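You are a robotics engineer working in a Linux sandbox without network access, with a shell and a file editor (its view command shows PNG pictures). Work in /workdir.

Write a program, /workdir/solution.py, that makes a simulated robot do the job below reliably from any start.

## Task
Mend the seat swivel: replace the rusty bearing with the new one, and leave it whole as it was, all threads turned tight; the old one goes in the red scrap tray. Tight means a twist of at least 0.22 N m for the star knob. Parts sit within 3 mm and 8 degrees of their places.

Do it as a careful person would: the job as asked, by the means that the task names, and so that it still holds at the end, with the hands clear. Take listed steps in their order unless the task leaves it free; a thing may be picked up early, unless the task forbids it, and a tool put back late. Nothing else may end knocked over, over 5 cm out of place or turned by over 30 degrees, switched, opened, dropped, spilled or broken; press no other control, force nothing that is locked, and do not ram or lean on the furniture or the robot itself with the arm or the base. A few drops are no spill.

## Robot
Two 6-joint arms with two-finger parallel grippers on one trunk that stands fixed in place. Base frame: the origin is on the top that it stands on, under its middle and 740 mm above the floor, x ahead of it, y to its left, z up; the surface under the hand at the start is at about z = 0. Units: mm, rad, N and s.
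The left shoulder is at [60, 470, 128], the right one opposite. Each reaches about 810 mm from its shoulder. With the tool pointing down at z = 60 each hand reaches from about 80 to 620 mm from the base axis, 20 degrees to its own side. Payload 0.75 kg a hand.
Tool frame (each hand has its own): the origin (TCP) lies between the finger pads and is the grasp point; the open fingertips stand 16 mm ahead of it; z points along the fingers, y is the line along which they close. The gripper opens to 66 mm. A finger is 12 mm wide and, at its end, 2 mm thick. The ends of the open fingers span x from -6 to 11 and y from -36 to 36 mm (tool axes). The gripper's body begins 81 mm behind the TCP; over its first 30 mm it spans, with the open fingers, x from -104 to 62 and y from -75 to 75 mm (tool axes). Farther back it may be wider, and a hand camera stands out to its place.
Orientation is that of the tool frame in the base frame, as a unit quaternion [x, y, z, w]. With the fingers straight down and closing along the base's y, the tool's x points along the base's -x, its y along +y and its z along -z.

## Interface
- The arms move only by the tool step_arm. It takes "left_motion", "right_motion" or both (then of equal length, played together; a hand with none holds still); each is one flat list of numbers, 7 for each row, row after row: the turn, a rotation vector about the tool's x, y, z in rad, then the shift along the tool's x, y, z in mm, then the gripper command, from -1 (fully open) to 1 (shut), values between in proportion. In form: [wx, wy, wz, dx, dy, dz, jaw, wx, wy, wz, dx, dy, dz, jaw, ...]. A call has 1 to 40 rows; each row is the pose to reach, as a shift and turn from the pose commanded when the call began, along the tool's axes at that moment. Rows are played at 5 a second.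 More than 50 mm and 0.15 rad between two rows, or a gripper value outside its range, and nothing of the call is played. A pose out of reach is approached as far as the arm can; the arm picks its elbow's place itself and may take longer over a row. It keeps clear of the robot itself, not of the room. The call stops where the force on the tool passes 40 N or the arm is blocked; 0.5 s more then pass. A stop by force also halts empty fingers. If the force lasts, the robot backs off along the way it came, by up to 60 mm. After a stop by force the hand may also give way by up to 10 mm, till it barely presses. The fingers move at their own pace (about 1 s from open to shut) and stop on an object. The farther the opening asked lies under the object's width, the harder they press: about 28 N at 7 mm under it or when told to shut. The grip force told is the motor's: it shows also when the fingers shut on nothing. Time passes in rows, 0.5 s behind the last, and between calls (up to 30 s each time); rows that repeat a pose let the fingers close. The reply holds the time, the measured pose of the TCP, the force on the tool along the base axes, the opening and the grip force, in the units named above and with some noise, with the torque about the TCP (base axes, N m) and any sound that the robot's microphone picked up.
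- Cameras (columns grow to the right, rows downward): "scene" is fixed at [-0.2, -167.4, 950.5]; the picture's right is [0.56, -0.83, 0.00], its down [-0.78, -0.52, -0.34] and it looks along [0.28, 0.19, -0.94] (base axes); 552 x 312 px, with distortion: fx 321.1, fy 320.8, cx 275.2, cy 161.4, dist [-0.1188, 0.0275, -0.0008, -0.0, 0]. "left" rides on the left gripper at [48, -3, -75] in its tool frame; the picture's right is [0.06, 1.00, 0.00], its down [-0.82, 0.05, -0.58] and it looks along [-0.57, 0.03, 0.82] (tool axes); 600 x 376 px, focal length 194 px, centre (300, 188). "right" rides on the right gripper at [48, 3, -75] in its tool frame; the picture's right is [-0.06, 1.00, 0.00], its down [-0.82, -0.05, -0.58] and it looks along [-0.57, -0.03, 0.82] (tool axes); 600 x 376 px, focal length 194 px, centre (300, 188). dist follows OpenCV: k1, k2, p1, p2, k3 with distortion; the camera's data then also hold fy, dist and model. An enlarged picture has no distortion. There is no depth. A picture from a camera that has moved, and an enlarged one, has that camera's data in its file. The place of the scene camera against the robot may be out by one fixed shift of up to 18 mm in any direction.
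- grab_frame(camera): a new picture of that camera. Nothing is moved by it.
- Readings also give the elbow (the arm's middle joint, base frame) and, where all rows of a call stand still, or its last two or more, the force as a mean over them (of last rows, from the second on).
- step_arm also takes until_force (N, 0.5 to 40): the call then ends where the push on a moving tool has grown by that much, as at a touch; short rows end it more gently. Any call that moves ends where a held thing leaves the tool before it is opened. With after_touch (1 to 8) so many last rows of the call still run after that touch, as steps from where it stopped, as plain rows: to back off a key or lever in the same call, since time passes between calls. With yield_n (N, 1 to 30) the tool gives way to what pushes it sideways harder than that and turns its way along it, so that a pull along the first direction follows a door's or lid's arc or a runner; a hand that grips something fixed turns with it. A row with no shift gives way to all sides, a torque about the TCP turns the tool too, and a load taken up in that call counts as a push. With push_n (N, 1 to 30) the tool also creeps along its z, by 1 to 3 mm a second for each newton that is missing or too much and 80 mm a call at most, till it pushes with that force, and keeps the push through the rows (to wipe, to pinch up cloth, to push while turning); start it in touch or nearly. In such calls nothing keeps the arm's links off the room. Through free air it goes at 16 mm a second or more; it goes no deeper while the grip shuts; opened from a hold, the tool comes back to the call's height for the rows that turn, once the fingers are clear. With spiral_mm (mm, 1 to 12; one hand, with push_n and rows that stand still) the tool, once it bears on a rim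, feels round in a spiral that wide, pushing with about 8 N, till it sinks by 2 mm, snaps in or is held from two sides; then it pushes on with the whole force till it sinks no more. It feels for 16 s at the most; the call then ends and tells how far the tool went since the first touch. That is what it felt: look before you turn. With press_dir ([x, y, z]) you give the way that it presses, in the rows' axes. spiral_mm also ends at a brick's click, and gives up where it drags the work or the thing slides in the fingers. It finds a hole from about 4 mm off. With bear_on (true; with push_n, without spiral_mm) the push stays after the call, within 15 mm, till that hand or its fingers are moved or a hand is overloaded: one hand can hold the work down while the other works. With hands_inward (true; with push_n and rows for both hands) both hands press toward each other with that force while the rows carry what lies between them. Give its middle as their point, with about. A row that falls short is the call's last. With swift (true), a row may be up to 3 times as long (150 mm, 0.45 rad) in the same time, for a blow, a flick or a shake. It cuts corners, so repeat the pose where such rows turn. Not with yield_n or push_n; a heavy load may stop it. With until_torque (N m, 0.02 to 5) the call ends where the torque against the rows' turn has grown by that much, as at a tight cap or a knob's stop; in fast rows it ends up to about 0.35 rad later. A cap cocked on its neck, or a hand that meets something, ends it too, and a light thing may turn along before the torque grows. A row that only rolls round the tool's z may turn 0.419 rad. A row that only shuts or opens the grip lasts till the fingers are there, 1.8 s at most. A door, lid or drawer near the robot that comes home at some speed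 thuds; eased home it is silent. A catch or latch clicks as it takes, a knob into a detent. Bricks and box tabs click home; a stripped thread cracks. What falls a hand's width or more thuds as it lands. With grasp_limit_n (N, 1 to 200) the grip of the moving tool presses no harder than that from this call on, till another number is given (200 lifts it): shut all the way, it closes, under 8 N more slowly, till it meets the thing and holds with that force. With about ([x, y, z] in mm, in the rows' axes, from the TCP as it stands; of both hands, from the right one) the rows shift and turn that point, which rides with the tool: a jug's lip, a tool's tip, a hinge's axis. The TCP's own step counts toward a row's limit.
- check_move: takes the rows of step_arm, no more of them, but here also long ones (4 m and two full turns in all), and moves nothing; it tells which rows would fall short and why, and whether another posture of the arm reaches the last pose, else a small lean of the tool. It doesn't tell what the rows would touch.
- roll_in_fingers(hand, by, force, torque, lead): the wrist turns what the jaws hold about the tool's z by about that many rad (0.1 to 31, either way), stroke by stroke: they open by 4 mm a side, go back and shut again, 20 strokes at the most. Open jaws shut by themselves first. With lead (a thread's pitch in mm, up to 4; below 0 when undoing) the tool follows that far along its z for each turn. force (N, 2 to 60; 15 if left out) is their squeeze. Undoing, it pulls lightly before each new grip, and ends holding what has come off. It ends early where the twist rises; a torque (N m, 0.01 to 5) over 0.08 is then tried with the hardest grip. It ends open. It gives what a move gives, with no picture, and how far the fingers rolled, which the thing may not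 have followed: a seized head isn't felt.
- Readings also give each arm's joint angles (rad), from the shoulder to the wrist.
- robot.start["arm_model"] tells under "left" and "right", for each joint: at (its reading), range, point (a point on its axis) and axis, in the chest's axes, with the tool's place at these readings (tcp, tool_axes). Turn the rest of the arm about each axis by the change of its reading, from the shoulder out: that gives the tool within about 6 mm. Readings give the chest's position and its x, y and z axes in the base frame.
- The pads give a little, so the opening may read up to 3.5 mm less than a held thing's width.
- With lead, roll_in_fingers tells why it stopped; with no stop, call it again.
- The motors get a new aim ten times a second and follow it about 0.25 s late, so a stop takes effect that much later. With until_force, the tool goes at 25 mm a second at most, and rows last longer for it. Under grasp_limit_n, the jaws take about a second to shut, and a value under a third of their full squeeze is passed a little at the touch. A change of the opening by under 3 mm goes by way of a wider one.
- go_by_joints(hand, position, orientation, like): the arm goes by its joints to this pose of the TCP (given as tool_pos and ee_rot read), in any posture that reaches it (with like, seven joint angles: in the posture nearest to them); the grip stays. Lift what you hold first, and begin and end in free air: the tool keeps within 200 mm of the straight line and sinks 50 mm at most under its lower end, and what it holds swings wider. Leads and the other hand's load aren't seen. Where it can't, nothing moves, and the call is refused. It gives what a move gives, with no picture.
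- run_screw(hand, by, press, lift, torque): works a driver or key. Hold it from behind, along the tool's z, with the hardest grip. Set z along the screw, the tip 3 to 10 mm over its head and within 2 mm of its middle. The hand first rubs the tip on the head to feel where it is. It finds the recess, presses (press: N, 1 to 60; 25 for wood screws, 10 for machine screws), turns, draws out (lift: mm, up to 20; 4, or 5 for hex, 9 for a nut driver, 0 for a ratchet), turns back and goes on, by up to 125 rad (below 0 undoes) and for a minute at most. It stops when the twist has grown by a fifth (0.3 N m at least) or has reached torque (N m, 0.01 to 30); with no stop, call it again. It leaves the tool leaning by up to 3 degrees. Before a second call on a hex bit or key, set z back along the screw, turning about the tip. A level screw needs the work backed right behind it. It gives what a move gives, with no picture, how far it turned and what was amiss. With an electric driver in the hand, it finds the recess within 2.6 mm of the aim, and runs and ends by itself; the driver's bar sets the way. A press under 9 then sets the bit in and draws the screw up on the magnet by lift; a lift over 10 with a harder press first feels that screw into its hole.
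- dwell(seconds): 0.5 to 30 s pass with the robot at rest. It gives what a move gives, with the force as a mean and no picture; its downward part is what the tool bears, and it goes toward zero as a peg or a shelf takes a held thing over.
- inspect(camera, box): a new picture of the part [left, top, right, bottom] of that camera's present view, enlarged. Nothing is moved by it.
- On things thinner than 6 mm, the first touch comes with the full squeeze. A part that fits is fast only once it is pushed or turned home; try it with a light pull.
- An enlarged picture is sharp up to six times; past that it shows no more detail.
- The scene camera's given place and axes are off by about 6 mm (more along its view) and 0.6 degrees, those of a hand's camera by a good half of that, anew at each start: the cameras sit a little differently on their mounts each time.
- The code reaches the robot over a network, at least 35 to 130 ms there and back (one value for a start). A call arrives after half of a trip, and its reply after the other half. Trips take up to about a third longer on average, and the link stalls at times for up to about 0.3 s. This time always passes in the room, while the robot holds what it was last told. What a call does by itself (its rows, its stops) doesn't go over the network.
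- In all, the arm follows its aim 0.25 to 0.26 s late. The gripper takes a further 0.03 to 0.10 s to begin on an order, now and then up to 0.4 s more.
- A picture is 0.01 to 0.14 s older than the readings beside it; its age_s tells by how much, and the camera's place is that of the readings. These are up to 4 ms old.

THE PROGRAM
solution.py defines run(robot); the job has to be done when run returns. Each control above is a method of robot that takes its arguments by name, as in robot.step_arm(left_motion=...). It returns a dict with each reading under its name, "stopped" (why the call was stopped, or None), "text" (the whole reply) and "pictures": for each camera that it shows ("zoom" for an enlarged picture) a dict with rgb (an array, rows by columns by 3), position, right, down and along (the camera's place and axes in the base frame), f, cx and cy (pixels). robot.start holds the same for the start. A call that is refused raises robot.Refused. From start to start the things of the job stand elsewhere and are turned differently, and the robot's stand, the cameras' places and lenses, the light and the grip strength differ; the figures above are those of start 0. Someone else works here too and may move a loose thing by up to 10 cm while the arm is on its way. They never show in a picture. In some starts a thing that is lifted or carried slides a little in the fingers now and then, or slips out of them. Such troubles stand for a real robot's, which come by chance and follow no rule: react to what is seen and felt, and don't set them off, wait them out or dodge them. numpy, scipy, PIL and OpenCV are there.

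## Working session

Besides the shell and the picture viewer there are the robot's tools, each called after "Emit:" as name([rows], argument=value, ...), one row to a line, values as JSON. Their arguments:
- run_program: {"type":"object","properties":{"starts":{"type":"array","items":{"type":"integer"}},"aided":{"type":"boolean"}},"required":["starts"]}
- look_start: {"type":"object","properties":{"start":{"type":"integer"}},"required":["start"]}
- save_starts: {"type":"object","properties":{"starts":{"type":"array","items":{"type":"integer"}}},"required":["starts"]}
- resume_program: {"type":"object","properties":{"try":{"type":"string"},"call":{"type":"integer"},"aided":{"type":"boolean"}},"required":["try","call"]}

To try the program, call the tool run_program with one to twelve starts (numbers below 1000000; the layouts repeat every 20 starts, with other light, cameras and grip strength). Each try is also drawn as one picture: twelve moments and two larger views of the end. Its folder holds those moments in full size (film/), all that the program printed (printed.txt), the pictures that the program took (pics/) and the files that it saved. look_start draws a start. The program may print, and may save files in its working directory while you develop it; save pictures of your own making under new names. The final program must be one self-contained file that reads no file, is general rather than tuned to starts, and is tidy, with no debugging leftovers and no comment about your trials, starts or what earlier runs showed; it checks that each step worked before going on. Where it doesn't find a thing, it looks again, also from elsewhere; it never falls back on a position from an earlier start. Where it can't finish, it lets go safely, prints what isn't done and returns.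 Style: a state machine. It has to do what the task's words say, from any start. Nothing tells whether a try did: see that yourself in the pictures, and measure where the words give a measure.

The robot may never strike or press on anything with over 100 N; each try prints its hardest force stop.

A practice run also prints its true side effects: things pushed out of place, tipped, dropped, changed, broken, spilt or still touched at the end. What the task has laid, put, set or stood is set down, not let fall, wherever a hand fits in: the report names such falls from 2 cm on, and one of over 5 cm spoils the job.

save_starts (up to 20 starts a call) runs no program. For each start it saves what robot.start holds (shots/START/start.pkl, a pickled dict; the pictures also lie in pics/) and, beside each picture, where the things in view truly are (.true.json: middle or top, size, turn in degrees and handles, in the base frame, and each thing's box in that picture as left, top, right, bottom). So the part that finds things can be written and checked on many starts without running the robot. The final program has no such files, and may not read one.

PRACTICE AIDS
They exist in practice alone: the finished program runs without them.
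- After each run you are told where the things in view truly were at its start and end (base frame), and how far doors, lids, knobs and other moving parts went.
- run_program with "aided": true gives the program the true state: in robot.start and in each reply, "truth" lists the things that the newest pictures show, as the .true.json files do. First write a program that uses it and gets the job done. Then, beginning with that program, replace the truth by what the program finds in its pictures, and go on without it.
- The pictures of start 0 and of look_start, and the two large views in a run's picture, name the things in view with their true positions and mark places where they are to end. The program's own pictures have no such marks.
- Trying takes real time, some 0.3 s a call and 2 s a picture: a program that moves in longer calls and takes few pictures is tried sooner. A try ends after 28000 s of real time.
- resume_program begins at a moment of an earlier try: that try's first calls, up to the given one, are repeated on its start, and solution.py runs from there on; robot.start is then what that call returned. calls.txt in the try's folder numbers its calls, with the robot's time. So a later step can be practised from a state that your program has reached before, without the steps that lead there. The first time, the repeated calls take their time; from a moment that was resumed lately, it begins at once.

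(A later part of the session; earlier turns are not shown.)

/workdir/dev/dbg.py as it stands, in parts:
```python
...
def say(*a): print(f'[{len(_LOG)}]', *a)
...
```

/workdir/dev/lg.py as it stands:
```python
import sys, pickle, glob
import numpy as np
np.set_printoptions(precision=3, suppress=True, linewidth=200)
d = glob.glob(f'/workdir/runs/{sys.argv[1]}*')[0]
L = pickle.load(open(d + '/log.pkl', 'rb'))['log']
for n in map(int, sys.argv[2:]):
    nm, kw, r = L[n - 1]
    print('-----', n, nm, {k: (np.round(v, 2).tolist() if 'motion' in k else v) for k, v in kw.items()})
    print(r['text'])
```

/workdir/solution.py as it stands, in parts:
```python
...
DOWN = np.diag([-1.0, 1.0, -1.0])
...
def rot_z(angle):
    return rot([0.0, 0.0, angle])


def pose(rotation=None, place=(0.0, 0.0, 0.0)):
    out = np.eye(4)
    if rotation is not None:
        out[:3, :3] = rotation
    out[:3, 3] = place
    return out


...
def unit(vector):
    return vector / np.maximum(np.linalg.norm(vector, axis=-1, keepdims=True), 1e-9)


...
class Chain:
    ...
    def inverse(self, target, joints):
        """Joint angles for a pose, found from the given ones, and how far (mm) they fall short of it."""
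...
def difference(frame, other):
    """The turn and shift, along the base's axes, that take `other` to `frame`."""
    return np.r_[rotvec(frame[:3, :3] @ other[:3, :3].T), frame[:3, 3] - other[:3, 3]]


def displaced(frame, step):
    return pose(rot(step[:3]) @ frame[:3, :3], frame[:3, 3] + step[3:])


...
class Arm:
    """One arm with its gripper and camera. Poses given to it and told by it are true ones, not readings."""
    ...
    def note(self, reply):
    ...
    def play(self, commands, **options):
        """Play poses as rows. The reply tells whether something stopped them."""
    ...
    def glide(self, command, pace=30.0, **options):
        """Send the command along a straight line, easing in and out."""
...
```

```bash
cd /workdir && cut -c1-170 runs/006_start0/printed.txt | sed 's/-0\./ 0./g; s/\.  */ /g' | head -122; python dev/lg.py 006 20
```

```text
[2] still [0 0 0 0 0 0.] moved [ 0 0 -1 0 0 0.] aim-q [ 0 0 1 5 -3 -3.] dp [0 0 0.]
[3] still [0 0 0 0 0 0.] moved [0 0 0 0 0 0.] aim-q [ 0 0 1 5 -3 -3.] dp [0 0.1 0.1]
[4] still [0 0 0 0 0 0.] moved [0 0 0 0 0 0.] aim-q [ 0 0 1 5 -3 -3.] dp [0 0 0.]
[5] still [0 0 0 0 0 0.] moved [ 0 2 -2 0 0 0.] aim-q [ 0 -2 3 5 -3 -3.] dp [0.1 0.1 0 ]
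[6] tiny [0 0 0 0 0 0.1] moved [ 0 0 -2 0 2 0.] aim-q [ 0 -2 5 5 -5 -3.] dp [0 0.1 0 ]
[7] tiny [ 0 0 0 0 0 0.1] moved [ 0 1 -2 0 0 0.] aim-q [ 0 -3 7 5 -5 -3.] dp [0 0.1 0 ]
[8] tiny [0 0 0 0 0 0.1] moved [  0 4 -10 0 7 0.] aim-q [  0 -7 17 5 -12 -3.] dp [0.1 0.2 0.6]
[9] tiny [ 0 0 0 0 0 0.1] moved [ 0 0 -2 0 0 0.] aim-q [  0 -7 19 5 -12 -3.] dp [0.1 0 0 ]
[10] tiny [0 0 0 0 0 0.1] moved [0 2 0 0 0 0.] aim-q [  0 -9 19 5 -12 -3.] dp [0 0.1 0 ]
[11] tiny [ 0 0 0 0 0 0.1] moved [0 0 0 0 1 0.] aim-q [  0 -9 19 5 -13 -3.] dp [0 0.1 0 ]
[12] ramp [0 0 0 0 0 3.] moved [ 0 0 -2 0 0 0.] aim-q [  0 -9 21 5 -13 0.] dp [0 0 0.]
[13] ramp [0 0 0 0 0 3.] moved [0 0 0 0 0 0.] aim-q [  0 -9 21 5 -13 3.] dp [0.1 0.1 0 ]
[14] ramp [0 0 0 0 0 3.] moved [0 0 0 0 0 5.] aim-q [  0 -9 21 5 -13 1.] dp [0 0 0.]
[15] ramp [0 0 0 0 0 3.] moved [ 0 0 -1 0 0 0.] aim-q [  0 -9 22 5 -13 4.] dp [0 0.1 0 ]
[16] ramp [0 0 0 0 0 3.] moved [0 1 0 0 0 0.] aim-q [  0 -10 22 5 -13 7.] dp [0 0.1 0 ]
[17] ramp [0 0 0 0 0 3.] moved [ 0 0 1 0 -3 7.] aim-q [  0 -10 21 5 -10 3.] dp [ 0.2  0.3  0.9]
[18] ramp [0 0 0 0 0 3.] moved [2 0 2 0 0 0.] aim-q [ -2 -10 19 5 -10 6.] dp [ 0.1  0 0.2]
[19] ramp [0 0 0 0 0 3.] moved [0 0 0 0 0 9.] aim-q [ -2 -10 19 5 -10 0.] dp [ 0 0 0.1]
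[20] ramp [0 0 0 0 0 3.] moved [0 0 0 0 0 0.] aim-q [ -2 -10 19 5 -10 3.] dp [ 0 0 0.1]
[21] ramp [ 0 0 0 0 0 -3.] moved [0 0 0 0 0 0.] aim-q [ -2 -10 19 5 -10 0.] dp [ 0.1  0 0.1]
[22] ramp [ 0 0 0 0 0 -3.] moved [0 0 0 0 0 0.] aim-q [ -2 -10 19 5 -10 -3.] dp [0 0.1 0 ]
[23] ramp [ 0 0 0 0 0 -3.] moved [ 0 0 0 0 2 -6.] aim-q [ -2 -10 19 5 -12 0.] dp [ 0.2  0.4  0 ]
[24] ramp [ 0 0 0 0 0 -3.] moved [0 0 0 0 0 0.] aim-q [ -2 -10 19 5 -12 -3.] dp [0 0.1 0 ]
[25] ramp [ 0 0 0 0 0 -3.] moved [ 0 2 -9 0 5 -1.] aim-q [ -2 -12 28 5 -17 -5.] dp [0.2 0.1 2.2]
[26] ramp [ 0 0 0 0 0 -3.] moved [ 0 0 0 0 0 -7.] aim-q [ -2 -12 28 5 -17 -1.] dp [ 0 0 0.1]
[27] ramp [ 0 0 0 0 0 -3.] moved [ 0 2 0 0 -4 0.] aim-q [ -2 -14 28 5 -13 -4.] dp [ 0.4  0.7  0.8]
[28] ramp [ 0 0 0 0 0 -3.] moved [0 0 0 0 0 0.] aim-q [ -2 -14 28 5 -13 -7.] dp [ 0 0 0.1]
[29] ramp [ 0 0 0 0 0 -3.] moved [ 0 0 11 0 -7 -7.] aim-q [ -2 -14 17 5 -6 -3.] dp [ 0 0.1 -3.1]
[30] ramp [0 0 0 0 3 0.] moved [0 0 0 0 2 0.] aim-q [ -2 -14 17 5 -5 -3.] dp [ 0.4  0.5  0 ]
[31] ramp [0 0 0 0 3 0.] moved [0 0 5 0 5 0.] aim-q [ -2 -14 12 5 -7 -3.] dp [ 0.7 -1.1 -1.4]
[32] ramp [0 0 0 0 3 0.] moved [ 0 0 2 0 -1 0.] aim-q [ -2 -14 10 5 -3 -3.] dp [ 0.1  0.1  0.7]
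[33] ramp [0 0 0 0 3 0.] moved [  0 -2 -14 0 15 0.] aim-q [ -2 -12 24 5 -15 -3.] dp [ 0.7 -1.1  4.7]
[34] ramp [0 0 0 0 3 0.] moved [ 0 2 -2 0 0 0.] aim-q [ -2 -14 26 5 -12 -3.] dp [0 0 0.]
[35] ramp [0 0 0 0 3 0.] moved [0 0 0 0 0 0.] aim-q [ -2 -14 26 5 -9 -3.] dp [ 0 0 0.1]
[36] ramp [0 0 0 0 3 0.] moved [0 0 0 2 9 0.] aim-q [ -2 -14 26 3 -15 -3.] dp [-1.3 -1.2  0.1]
[37] ramp [0 0 0 0 3 0.] moved [ 0 0 4 0 -2 0.] aim-q [ -2 -14 22 3 -10 -3.] dp [ 0.1  0.1 -1 ]
[38] ramp [0 0 0 0 3 0.] moved [ 0 0 15 0 -5 0.] aim-q [ -2 -14 7 3 -2 -3.] dp [ 0.4  0.7 -5.2]
[39] ramp [ 0 0 0 0 -3 0.] moved [ 0 0 -1 0 2 0.] aim-q [ -2 -14 8 3 -7 -3.] dp [ 0.3  0.3  1.1]
[40] ramp [ 0 0 0 0 -3 0.] moved [  0 0 -16 1 7 0.] aim-q [ -2 -14 24 2 -17 -3.] dp [0.2 0.8 5.1]
[41] ramp [ 0 0 0 0 -3 0.] moved [ 0 0 -2 0 0 0.] aim-q [ -2 -14 26 2 -20 -3.] dp [0.1 0 0.1]
[42] ramp [ 0 0 0 0 -3 0.] moved [ 0 0 0 -1 -7 0.] aim-q [ -2 -14 26 3 -16 -3.] dp [ 1 0.9  0.3]
[43] ramp [ 0 0 0 0 -3 0.] moved [0 0 0 0 0 0.] aim-q [ -2 -14 26 3 -19 -3.] dp [ 0 0 0.1]
[44] ramp [ 0 0 0 0 -3 0.] moved [ 0 0 0 0 -2 0.] aim-q [ -2 -14 26 3 -20 -3.] dp [0.4 0.5 0 ]
[45] ramp [ 0 0 0 0 -3 0.] moved [  0 3 -14 0 4 0.] aim-q [ -2 -17 40 3 -27 -3.] dp [0.6 0.8 1.7]
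[46] ramp [ 0 0 0 0 -3 0.] moved [ 0 2 0 -2 -9 0.] aim-q [ -2 -19 40 5 -21 -3.] dp [0.9 1.6 0 ]
[47] ramp [ 0 0 0 0 -3 0.] moved [0 0 0 0 0 0.] aim-q [ -2 -19 40 5 -24 -3.] dp [ 0.1  0.1  0.5]
[48] ramp [0 0 0 3 0 0.] moved [ 0 2 4 0 -4 0.] aim-q [ -2 -21 36 8 -20 -3.] dp [ 0 0.3 -1.7]
[49] ramp [0 0 0 3 0 0.] moved [  0 0 19 7 -10 0.] aim-q [ -2 -21 17 4 -10 -3.] dp [-1.1  0.5 -5.8]
[50] ramp [0 0 0 3 0 0.] moved [0 0 0 0 0 0.] aim-q [ -2 -21 17 7 -10 -3.] dp [0 0 0.]
[51] ramp [0 0 0 3 0 0.] moved [ 0 0 -2 3 2 0.] aim-q [ -2 -21 19 7 -12 -3.] dp [ 0.7  0 1 ]
[52] ramp [0 0 0 3 0 0.] moved [0 0 0 4 0 0.] aim-q [ -2 -21 19 6 -12 -3.] dp [ 0.5  0.4  0.2]
[53] ramp [0 0 0 3 0 0.] moved [ 0 0 -2 3 0 0.] aim-q [ -2 -21 21 6 -12 -3.] dp [ 0.5  0.8  0 ]
[54] ramp [0 0 0 3 0 0.] moved [ 0 -2 0 0 1 0.] aim-q [ -2 -19 21 9 -13 -3.] dp [ 0.1  0.5  0.8]
[55] ramp [0 0 0 3 0 0.] moved [ 0 0 -1 4 0 0.] aim-q [ -2 -19 22 8 -13 -3.] dp [ 0.4  0.4  0.1]
[56] ramp [0 0 0 3 0 0.] moved [0 0 0 0 0 0.] aim-q [ -2 -19 22 11 -13 -3.] dp [0 0 0.1]
[57] ramp [ 0 0 0 -3 0 0.] moved [0 0 0 0 0 0.] aim-q [ -2 -19 22 8 -13 -3.] dp [0 0.1 0.1]
[58] ramp [ 0 0 0 -3 0 0.] moved [ 0 0 1 0 -1 0.] aim-q [ -2 -19 21 5 -12 -3.] dp [ 0.1  0.3  0.7]
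[59] ramp [ 0 0 0 -3 0 0.] moved [ 0 0 -1 0 1 0.] aim-q [ -2 -19 22 2 -13 -3.] dp [ 0.2  0.3  1 ]
[60] ramp [ 0 0 0 -3 0 0.] moved [  0 0 -13 -2 7 0.] aim-q [ -2 -19 35 1 -20 -3.] dp [0.3 0.1 4.1]
[61] ramp [ 0 0 0 -3 0 0.] moved [ 0 0 -1 0 2 0.] aim-q [ -2 -19 36 -2 -22 -3.] dp [0.1 0 0.1]
[62] ramp [ 0 0 0 -3 0 0.] moved [ 0 0 7 -7 -5 0.] aim-q [ -2 -19 29 2 -17 -3.] dp [ 1.4  0.8 -2.5]
[63] ramp [ 0 0 0 -3 0 0.] moved [ 0 0 0 0 0 -2.] aim-q [ -2 -19 29 -1 -17 -1.] dp [0.1 0 0 ]
[64] ramp [ 0 0 0 -3 0 0.] moved [ 0 0 0 0 0 -2.] aim-q [ -2 -19 29 -4 -17 1.] dp [ 0 0 0.1]
[65] ramp [ 0 0 0 -3 0 0.] moved [  0 0 0 -10 0 0.] aim-q [ -2 -19 29 3 -17 1.] dp [ 1.3 -1 0.1]
[66] ramp [0 0 3 0 0 0.] moved [ 0 2 10 0 -5 0.] aim-q [ -2 -21 22 3 -12 1.] dp [ 0.1  0.2 -3.2]
[67] ramp [0 0 3 0 0 0.] moved [ 0 -2 7 0 -6 0.] aim-q [ -2 -19 18 3 -6 1.] dp [ 0.2  0.1 -1.9]
[68] ramp [0 0 3 0 0 0.] moved [  0 0 -14 0 18 0.] aim-q [ -2 -19 35 3 -24 1.] dp [ 0.8 -1.2  4.8]
[69] ramp [0 0 3 0 0 0.] moved [ 0 0 -2 0 0 0.] aim-q [ -2 -19 40 3 -24 1.] dp [ 0.1  0 0.1]
[70] ramp [0 0 3 0 0 0.] moved [  0 2 18 0 -12 0.] aim-q [ -2 -21 25 3 -12 1.] dp [ 0.1  0 -5.4]
[71] ramp [0 0 3 0 0 0.] moved [ 0 -2 9 0 0 0.] aim-q [ -2 -19 19 3 -12 1.] dp [ 0.5 -1 -2.4]
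[72] ramp [0 0 3 0 0 0.] moved [0 2 0 0 1 0.] aim-q [ -2 -21 22 3 -13 1.] dp [0 0.1 0.1]
[73] ramp [0 0 3 0 0 0.] moved [  0 0 19 0 -10 0.] aim-q [ -2 -21 6 3 -3 1.] dp [ 0.3  0.6 -5.8]
[74] ramp [0 0 3 0 0 0.] moved [ 0 -5 21 0 -9 0.] aim-q [ -2 -16 -12 3 6 1.] dp [-1 -1.2 -3.1]
[75] ramp [ 0 0 -3 0 0 0.] moved [  0 -2 -27 0 14 0.] aim-q [ -2 -14 12 3 -8 1.] dp [0.6 0.8 8.1]
[76] ramp [ 0 0 -3 0 0 0.] moved [0 0 0 0 0 0.] aim-q [ -2 -14 9 3 -8 1.] dp [0 0 0.2]
[77] ramp [ 0 0 -3 0 0 0.] moved [  0 3 -27 0 16 0.] aim-q [ -2 -17 33 3 -24 1.] dp [0.3 0.4 6.4]
[78] ramp [ 0 0 -3 0 0 0.] moved [  0 0 8 -2 -12 0.] aim-q [ -2 -17 22 5 -12 1.] dp [ 0.7  1 -2.9]
[79] ramp [ 0 0 -3 0 0 0.] moved [  0 0 -15 0 10 0.] aim-q [ -2 -17 34 5 -22 1.] dp [0 0 5.]
[80] ramp [ 0 0 -3 0 0 0.] moved [  0 2 8 0 -10 0.] aim-q [ -2 -19 23 5 -12 1.] dp [ 0.8  1.1 -3.9]
[81] ramp [ 0 0 -3 0 0 0.] moved [  0 -2 -12 0 8 0.] aim-q [ -2 -17 32 5 -20 1.] dp [ 0.1  0.3  4.4]
[82] ramp [ 0 0 -3 0 0 0.] moved [ 0 2 -9 0 4 0.] aim-q [ -2 -19 38 5 -24 1.] dp [0.1 0 1.6]
[83] ramp [ 0 0 -3 0 0 0.] moved [ 0 2 7 -2 -9 0.] aim-q [ -2 -21 28 7 -15 1.] dp [ 0.8  1.4 -2.8]
[84] ramp [3 0 0 0 0 0.] moved [1 0 0 0 0 2.] aim-q [  0 -21 28 7 -15 -1.] dp [ 0.8  0.3  0.2]
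[85] ramp [3 0 0 0 0 0.] moved [2 0 0 0 0 2.] aim-q [  1 -21 28 7 -15 -3.] dp [-1.3  0.6  0 ]
[86] ramp [3 0 0 0 0 0.] moved [ 2 0 -8 7 9 -2.] aim-q [  2 -21 36 0 -24 -1.] dp [-1.8  0.2  2.8]
[87] ramp [3 0 0 0 0 0.] moved [  3 2 17 0 -16 0.] aim-q [  2 -23 19 0 -8 -1.] dp [-1.4  2.1 -5.9]
[88] ramp [3 0 0 0 0 0.] moved [ 2 0 2 0 -2 0.] aim-q [  3 -23 17 0 -6 -1.] dp [ 0.8  0.5  0.2]
[89] ramp [3 0 0 0 0 0.] moved [ 4 -2 -7 -2 9 0.] aim-q [  2 -21 24 2 -15 -1.] dp [-1.3  0.5  2.7]
[90] ramp [3 0 0 0 0 0.] moved [ 1 0 -7 0 4 0.] aim-q [  4 -21 31 2 -19 -1.] dp [-1.3  1.4  1.6]
[91] ramp [3 0 0 0 0 0.] moved [ 5 0 -2 0 0 0.] aim-q [  2 -21 33 2 -19 -1.] dp [-2 1.1  0.2]
[92] ramp [3 0 0 0 0 0.] moved [  2 0 18 -1 -13 0.] aim-q [  3 -21 15 3 -6 -1.] dp [-1 0.8 -5.1]
[93] ramp [-3 0 0 0 0 0.] moved [ 0 0 -2 0 2 -3.] aim-q [  0 -21 17 3 -8 2.] dp [0.1 0.3 1 ]
[94] ramp [-3 0 0 0 0 0.] moved [  0 0 -11 0 9 3.] aim-q [ -3 -21 28 3 -17 -1.] dp [ 0.1  0.5  3.4]
[95] ramp [-3 0 0 0 0 0.] moved [-3 0 -7 0 5 0.] aim-q [ -3 -21 35 3 -22 -1.] dp [ 1.3 -1 1.8]
[96] ramp [-3 0 0 0 0 0.] moved [-2 0 0 0 0 -2.] aim-q [ -4 -21 35 3 -22 1.] dp [ 1.6 -1 0.1]
[97] ramp [-3 0 0 0 0 0.] moved [-3 0 11 0 -7 -1.] aim-q [ -4 -21 24 3 -15 2.] dp [ 1.3  0.8 -3.5]
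[98] ramp [-3 0 0 0 0 0.] moved [-7 0 7 1 -7 0.] aim-q [  0 -21 17 2 -8 2.] dp [ 2.8 -1.1 -2.1]
[99] ramp [-3 0 0 0 0 0.] moved [0 0 0 0 0 0.] aim-q [ -3 -21 17 2 -8 2.] dp [0 0 0.]
[100] ramp [-3 0 0 0 0 0.] moved [-2 -2 -4 0 7 1.] aim-q [ -4 -19 21 2 -15 1.] dp [ 0.4 -1.7  1.6]
[101] ramp [-3 0 0 0 0 0.] moved [-2 0 -5 0 2 0.] aim-q [ -5 -19 26 2 -17 1.] dp [ 1.5  0.3  1.6]
[102] ramp [0 7 0 0 0 0.] moved [-2 2 0 0 -7 0.] aim-q [ -3 -14 26 2 -10 1.] dp [ 0.9  0.9  0.2]
[103] ramp [0 7 0 0 0 0.] moved [ 0 0 9 -1 0 4.] aim-q [ -3 -7 17 3 -10 -3.] dp [ 0.2 -1 -2.3]
[104] ramp [0 7 0 0 0 0.] moved [ 0 5 3 1 0 -2.] aim-q [ -3 -5 14 2 -10 -1.] dp [ 0 0.2 -3.8]
[105] ramp [0 7 0 0 0 0.] moved [ -1 14 -12 -1 9 0.] aim-q [ -2 -12 26 3 -19 -1.] dp [ 0.7  0.1 -4.2]
[106] ramp [0 7 0 0 0 0.] moved [  0 0 14 0 -16 0.] aim-q [-2 -5 12 3 -3 -1.] dp [ 0.8  1.1 -4.9]
[107] ramp [0 7 0 0 0 0.] moved [0 4 0 1 3 0.] aim-q [-2 -2 12 2 -6 -1.] dp [ 0.8  0.1 -1 ]
[108] ramp [0 7 0 0 0 0.] moved [ 0 8 -7 0 6 0.] aim-q [ -2 -3 19 2 -12 -1.] dp [ 0.3  0.2 -3.2]
[109] ramp [0 7 0 0 0 0.] moved [ 0 7 7 -1 -4 0.] aim-q [-2 -3 12 3 -8 -1.] dp [ 0.2  0.5 -5.7]
[110] ramp [0 7 0 0 0 0.] moved [  0 13 -10 1 5 0.] aim-q [ -2 -9 22 2 -13 -1.] dp [ 0 1 -3.5]
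[111] ramp [ 0 -7 0 0 0 0.] moved [ 0 1 8 0 -7 0.] aim-q [ -2 -17 14 2 -6 -1.] dp [ 0.3  0.1 -3.4]
[112] ramp [ 0 -7 0 0 0 0.] moved [  0 -1 -17 0 16 0.] aim-q [ -2 -23 31 2 -22 -1.] dp [ 0.3  0.7  6 ]
[113] ramp [ 0 -7 0 0 0 0.] moved [  0 1 10 -1 -10 0.] aim-q [ -2 -31 21 3 -12 -1.] dp [ 0.3  0.7 -3.8]
[114] ramp [ 0 -7 0 0 0 0.] moved [ 0 -1 -5 0 1 0.] aim-q [ -2 -37 26 3 -13 -1.] dp [0.2 0.6 1.8]
[115] ramp [ 0 -7 0 0 0 0.] moved [ 0 -4 0 0 2 0.] aim-q [ -2 -40 26 3 -15 -1.] dp [ 0.1  0.5  1.8]
[116] ramp [ 0 -7 0 0 0 0.] moved [  0 -14 9 -4 -7 0.] aim-q [ -2 -33 17 7 -8 -1.] dp [ 0.4 -1 5.7]
[117] ramp [ 0 -7 0 0 0 0.] moved [ 0 -7 0 5 0 0.] aim-q [ -2 -33 17 2 -8 -1.] dp [-1 0.5  2.9]
[118] ramp [ 0 -7 0 0 0 0.] moved [ 1 0 -5 0 7 0.] aim-q [ -3 -40 22 2 -15 -1.] dp [ 0.4  0.4  2.1]
[119] ramp [ 0 -7 0 0 0 0.] moved [  0 -21 17 0 -14 0.] aim-q [ -3 -26 5 2 -1 -1.] dp [ 0.1  0.3  6.1]
[120] jump [  0 0 20 0 -20 10.] moved [-1 0 0 0 -2 5.] aim-q [ -2 -26 25 2 -19 4.] dp [0.1 0.2 0.2]
[121] rest [0 0 0 0 0 0.] moved [0 0 0 0 0 0.] aim-q [ -2 -26 25 2 -19 4.] dp [0.1 0.1 0.3]
[122] tiny [0 0 0 0 0 0.1] moved [0 0 0 0 0 0.] aim-q [ -2 -26 25 2 -19 4.] dp [ 0.1  0 0 ]
[123] jump [  0 0 -20 0 20 -10.] moved [  0 -2 -12 0 11 0.] aim-q [ -2 -24 17 2 -10 -6.] dp [ 0.1  0.2  4.1]
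----- 20 step_arm {'right_motion': [0.0, 0.0, 0.0, 0.0, -0.0, -0.0, -1.0, 0.0, 0.0, 0.0, 0.0, -0.0, -0.0, -1.0]}
time: 20.9
left_tool_pos: [269.8, 101.7, 304.0]
left_ee_rot: [0.002, 1.0, 0.006, -0.003]
left_contact_force: [-1.7, 1.3, -1.6]
left_wrist_torque: [-0.04, -0.01, 0.04]
left_grip_width: 65.9
left_gripper_force: 0.1
left_joint angles: [1.052, 0.304, 0.0, 0.902, 0.0, 1.95, 1.047]
left_elbow: [132.1, 343.0, 397.3]
right_tool_pos: [350.0, -10.4, 174.6]
right_ee_rot: [-0.473, 0.881, -0.003, 0.0]
right_contact_force: [-1.3, -2.5, 0.5]
right_wrist_torque: [-0.01, 0.0, 0.03]
right_grip_width: 65.9
right_gripper_force: 0.0
right_joint angles: [1.011, 0.778, 0.0, 0.541, -0.005, 1.824, 0.023]
right_elbow: [195.0, -256.0, 300.0]
right joints allow a turn about the tool's z of: [2.967, -2.967]
chest position: [-0.0, -0.1, 128.2]
chest axes: [[1.0, 0.0, 0.0], [0.0, 1.0, 0.0], [0.0, 0.0, 1.0]]
```

```bash
cd /workdir && cat > dev/e6.py <<'EOF'
def run(robot):
    M = Arm(robot, 'right')
    out = unit((np.array([349, -11, 0.]) - M.chain.shoulder) * [1, 1, 0]); az = np.arctan2(out[1], out[0]); Rz = rot_z(az)
    T = pose(Rz @ DOWN, [349, -11, 160])
    M.glide(T)
    def tell(name):
        d = difference(M.read, M.command)
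        say(name, 'off', np.round(1e3 * Rz.T @ d[:3]), np.round(Rz.T @ d[3:], 1), 'q-aim', np.round(1e3 * (M.joints - M.aim)), 'F', np.round(Rz.T @ M.force))
    def at(dr=0, dt=0, dz=0): return displaced(T, np.r_[0, 0, 0, Rz @ [dr, dt, dz]])
    for k in range(16): M.play([at(-0.3 * k)] * 2); tell('radial')
    for k in range(12): M.play([at(0, 0, 12 - k)] * 2); tell('z')
    for rows, rest in ((1, 1), (1, 6), (10, 1)):
        for k in range(6):
            M.play([at(0, 0, 25)] * 2); M.play([at(0, 0, 25 - 25 * (j + 1) / rows) for j in range(rows)] + [T] * rest); tell(f'approach {rows} {rest}')
    for k in range(6):
        for dz in (25, 0):
            P = at(0, 0, dz); r = robot.go_by_joints(hand='right', position=P[:3, 3].tolist(), orientation=Rotation.from_matrix(P[:3, :3]).as_quat().tolist()); M.note(r)
        M.command = T; M.aim = M.chain.inverse(T, M.aim)[0]; tell('joints')
    for k in range(12):
        P = at(-0.3 * k); r = robot.go_by_joints(hand='right', position=P[:3, 3].tolist(), orientation=Rotation.from_matrix(P[:3, :3]).as_quat().tolist()); M.note(r)
        M.command = P; M.aim = M.chain.inverse(P, M.aim)[0]; tell('joints radial')
    M.play([M.command] * 2); tell('still')
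RESUME=None
EOF
cat src/[a-e]_*.py dev/e6.py dev/dbg.py > solution.py
```

```text
(no output)
```

Emit:
run_program(starts=[0,20])

```text
start 0: the program ran to its end; ended at 103 s after 90 calls; force stops 0; side effects: none; picture: runs/007_start0/film.png
truly, at the start (base frame, mm): new bearing middle [274.0, 179.0, 8.0], turned -180.0 degrees; seat spider middle [349.0, -11.0, 86.0], turned -90.0 degrees; brass collar middle [349.0, -11.0, 105.0], turned -90.0 degrees; star knob middle [349.0, -12.0, 121.0], turned -90.0 degrees; rusty bearing middle [349.0, -11.0, 64.0], turned -90.0 degrees; scrap top [315.0, -278.0, 4.0], turned -117.0 degrees; red scrap tray middle [315.0, -278.0, 15.0], turned -117.0 degrees; swivel stand middle [349.0, -11.0, 60.0], turned -90.0 degrees; leaflet middle [645.0, -19.0, 133.0], turned -88.0 degrees
truly, at the end (base frame, mm): new bearing middle [274.0, 179.0, 8.0], turned -180.0 degrees; seat spider middle [349.0, -11.0, 86.0], turned -90.0 degrees; brass collar middle [349.0, -11.0, 105.0], turned -90.0 degrees; star knob middle [349.0, -12.0, 121.0], turned -90.0 degrees; rusty bearing middle [349.0, -11.0, 64.0], turned -90.0 degrees; scrap top [315.0, -278.0, 4.0], turned -117.0 degrees; swivel stand middle [349.0, -11.0, 60.0], turned -90.0 degrees; leaflet middle [645.0, -19.0, 133.0], turned -88.0 degrees; red scrap tray middle [315.0, -278.0, 15.0], turned -117.0 degrees
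. -0.] [  1.7  -0.4 -11.7] q-aim [ -0.  37. -29.   0.  17.   1.] F [23. -0.  3.]
[59] approach 10 1 off [ 1. 27. -0.] [  1.7  -0.3 -12.2] q-aim [ -0.  37. -29.   0.  17.   1.] F [24. -0.  4.]
[61] approach 10 1 off [ 0. 25. -0.] [  2.1  -0.3 -12.4] q-aim [ -0.  41. -32.   0.  19.   1.] F [25.  0.  5.]
[63] approach 10 1 off [ 0. 25. -0.] [  1.6  -0.5 -12.6] q-aim [ -0.  35. -25.   0.  16.   1.] F [24.  0.  4.]
[65] approach 10 1 off [ 0. 25. -0.] [  1.9  -0.4 -11.6] q-aim [ -0.  37. -30.   0.  17.   1.] F [23.  0.  3.]
[67] joints off [-0. 41. -0.] [  0.   -0.4 -21.5] q-aim [-0. 37.  6.  0. -0.  1.] F [23.  0.  3.]
[69] joints off [-0. 41. -0.] [ -0.3  -0.2 -21.5] q-aim [-0. 34. 10.  0. -2.  1.] F [22. -1.  4.]
[71] joints off [-0. 41. -0.] [ -0.4  -0.3 -21.2] q-aim [-0. 35.  6.  0. -0.  1.] F [24.  0.  4.]
[73] joints off [-0. 41. -0.] [ -0.3  -0.2 -21.4] q-aim [-0. 35.  8.  0. -0.  1.] F [25. -0.  3.]
[75] joints off [-0. 41. -0.] [  0.1  -0.4 -20.9] q-aim [-0. 41. -4.  0.  5.  1.] F [23. -0.  4.]
[77] joints off [-0. 41. -0.] [ -0.1  -0.2 -21. ] q-aim [-0. 37.  4.  0.  2.  1.] F [23.  0.  5.]
[78] joints radial off [-0. 41. -0.] [ -0.3  -0.2 -21. ] q-aim [-0. 35.  6.  0. -0.  1.] F [23.  1.  2.]
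[79] joints radial off [-0. 41. -0.] [  0.   -0.2 -20.8] q-aim [-0. 37.  2.  0.  2.  1.] F [22. -0.  3.]
[80] joints radial off [-0. 41. -0.] [  0.3  -0.2 -20.7] q-aim [-0. 38. -2.  0.  4.  1.] F [20.  0.  4.]
[81] joints radial off [-0. 41. -0.] [  0.1  -0.1 -21. ] q-aim [-0. 38.  1.  0.  1.  1.] F [23. -0.  3.]
[82] joints radial off [-0. 41. -0.] [  0.2  -0.1 -21.3] q-aim [-0. 36.  4.  0.  0.  1.] F [23. -0.  4.]
[83] joints radial off [-0. 41. -0.] [  0.4  -0.2 -21.2] q-aim [-0. 38.  0.  0.  2.  1.] F [23. -0.  3.]
[84] joints radial off [-0. 41. -0.] [  0.2  -0.2 -21.7] q-aim [-0. 38.  3.  0. -1.  1.] F [24.  0.  4.]
[85] joints radial off [-0. 41. -0.] [  0.5  -0.2 -21.6] q-aim [-0. 40.  2.  0.  1.  1.] F [24.  0.  4.]
[86] joints radial off [-0. 41. -0.] [  0.5  -0.2 -21.4] q-aim [-0. 40. -2.  0.  3.  1.] F [21.  1.  3.]
[87] joints radial off [-0. 41. -0.] [ -0.1  -0.4 -21.8] q-aim [-0. 37.  4.  0. -0.  1.] F [23.  1.  4.]
[88] joints radial off [-0. 41. -0.] [  0.2  -0.4 -21.6] q-aim [-0. 39.  0.  0.  1.  1.] F [22. -0.  4.]
[89] joints radial off [-0. 41. -0.] [  0.3  -0.3 -21.4] q-aim [-0. 41. -1.  0.  3.  1.] F [21.  1.  3.]
[90] still off [-0. 41. -0.] [ -0.1  -0.2 -21.5] q-aim [-0. 36.  6.  0. -0.  1.] F [23. -0.  3.]
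real 80 cpu 1 calls 90 pics 0

start 20: the program ran to its end; ended at 104 s after 90 calls; force stops 0; side effects: none; picture: runs/007_start20/film.png
truly, at the start (base frame, mm): new bearing middle [274.0, 179.0, 8.0], turned -180.0 degrees; seat spider middle [349.0, -11.0, 86.0], turned -90.0 degrees; brass collar middle [349.0, -11.0, 105.0], turned -90.0 degrees; star knob middle [349.0, -12.0, 121.0], turned -90.0 degrees; rusty bearing middle [349.0, -11.0, 64.0], turned -90.0 degrees; scrap top [315.0, -278.0, 4.0], turned -117.0 degrees; swivel stand middle [349.0, -11.0, 60.0], turned -90.0 degrees; red scrap tray middle [315.0, -278.0, 15.0], turned -117.0 degrees; leaflet middle [645.0, -19.0, 133.0], turned -88.0 degrees
truly, at the end (base frame, mm): new bearing middle [274.0, 179.0, 8.0], turned -180.0 degrees; seat spider middle [349.0, -11.0, 86.0], turned -90.0 degrees; brass collar middle [349.0, -11.0, 105.0], turned -90.0 degrees; star knob middle [349.0, -12.0, 121.0], turned -90.0 degrees; rusty bearing middle [349.0, -11.0, 64.0], turned -90.0 degrees; scrap top [315.0, -278.0, 4.0], turned -117.0 degrees; swivel stand middle [349.0, -11.0, 60.0], turned -90.0 degrees; leaflet middle [645.0, -19.0, 133.0], turned -88.0 degrees; red scrap tray middle [315.0, -278.0, 15.0], turned -117.0 degrees
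4 -12.7] q-aim [  0.  31. -14.  -3.   7.  -1.] F [24.  0.  4.]
[59] approach 10 1 off [-4. 23.  2.] [  1.9  -0.2 -12.3] q-aim [  2.  33. -20.  -3.   8.  -1.] F [23. -0.  4.]
[61] approach 10 1 off [-4. 23.  2.] [  1.8  -0.  -12.5] q-aim [  2.  31. -16.  -3.   7.  -1.] F [24.  0.  4.]
[63] approach 10 1 off [-4. 23.  2.] [  1.6   0.1 -12.1] q-aim [  2.  31. -16.  -3.   8.  -1.] F [23. -0.  4.]
[65] approach 10 1 off [-4. 23.  2.] [  1.6  -0.1 -12.2] q-aim [  2.  29. -13.  -3.   7.  -1.] F [24.  0.  4.]
[67] joints off [ 2. 40.  5.] [  0.    0.7 -20.8] q-aim [ 2. 34.  8.  2. -4. -1.] F [23.  1.  4.]
[69] joints off [-4. 46.  0.] [  0.2  -0.2 -21.5] q-aim [  0.  45. -11.  -3.  12.  -1.] F [22.  1.  3.]
[71] joints off [-3. 45. -3.] [  0.6  -0.7 -21.6] q-aim [  0.  47. -13.  -3.  12.   1.] F [23. -0.  3.]
[73] joints off [-3. 45. -3.] [ -0.1  -0.6 -21.3] q-aim [ 0. 41. -2. -3.  7.  1.] F [24. -0.  3.]
[75] joints off [-3. 45. -1.] [  0.5  -0.8 -21.6] q-aim [  0.  45. -11.  -3.  10.   1.] F [25. -0.  4.]
[77] joints off [-3. 45. -1.] [ -0.2  -0.7 -21.5] q-aim [ 0. 40. -1. -3.  5.  1.] F [24.  0.  3.]
[78] joints radial off [-3. 45. -1.] [ -0.4  -0.7 -21.5] q-aim [ 0. 38.  3. -3.  3.  1.] F [22.  0.  3.]
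[79] joints radial off [-3. 45. -1.] [ -0.1  -0.7 -21.4] q-aim [ 0. 40. -1. -3.  5.  1.] F [22. -1.  3.]
[80] joints radial off [-2. 47. -3.] [  0.1  -0.7 -21.2] q-aim [ 0. 42. -5. -2.  7.  1.] F [22. -0.  4.]
[81] joints radial off [-2. 47. -3.] [  0.4  -0.7 -21.1] q-aim [ 0. 42. -7. -2.  9.  1.] F [21. -0.  4.]
[82] joints radial off [-2. 47. -3.] [  0.1  -0.2 -21.2] q-aim [ 0. 42. -3. -2.  8.  1.] F [24.  0.  4.]
[83] joints radial off [-2. 47. -3.] [  0.4  -0.2 -21.1] q-aim [ 0. 44. -7. -2.  9.  1.] F [22. -0.  3.]
[84] joints radial off [-1. 44. -3.] [  0.2  -0.3 -21.3] q-aim [ 0. 42. -3. -2.  5.  1.] F [24. -0.  4.]
[85] joints radial off [-1. 44. -3.] [  0.5  -0.2 -21.2] q-aim [ 0. 44. -7. -2.  7.  1.] F [22. -0.  5.]
[86] joints radial off [-1. 44. -3.] [  0.7  -0.3 -21.7] q-aim [ 0. 43. -5. -2.  5.  1.] F [22.  0.  4.]
[87] joints radial off [-1. 44. -3.] [  0.9  -0.3 -21.6] q-aim [ 0. 45. -7. -2.  7.  1.] F [23.  0.  3.]
[88] joints radial off [-1. 44. -3.] [  0.8  -0.2 -20.7] q-aim [ 0. 45. -9. -2.  9.  1.] F [23.  0.  4.]
[89] joints radial off [-3. 45. -1.] [  0.6  -0.2 -21.6] q-aim [ 0. 43. -8. -2.  8.  1.] F [24.  1.  4.]
[90] still off [-3. 45. -1.] [  0.6  -0.2 -21.4] q-aim [ 0. 43. -6. -2.  8.  1.] F [22.  0.  4.]
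real 82 cpu 1 calls 90 pics 0
```

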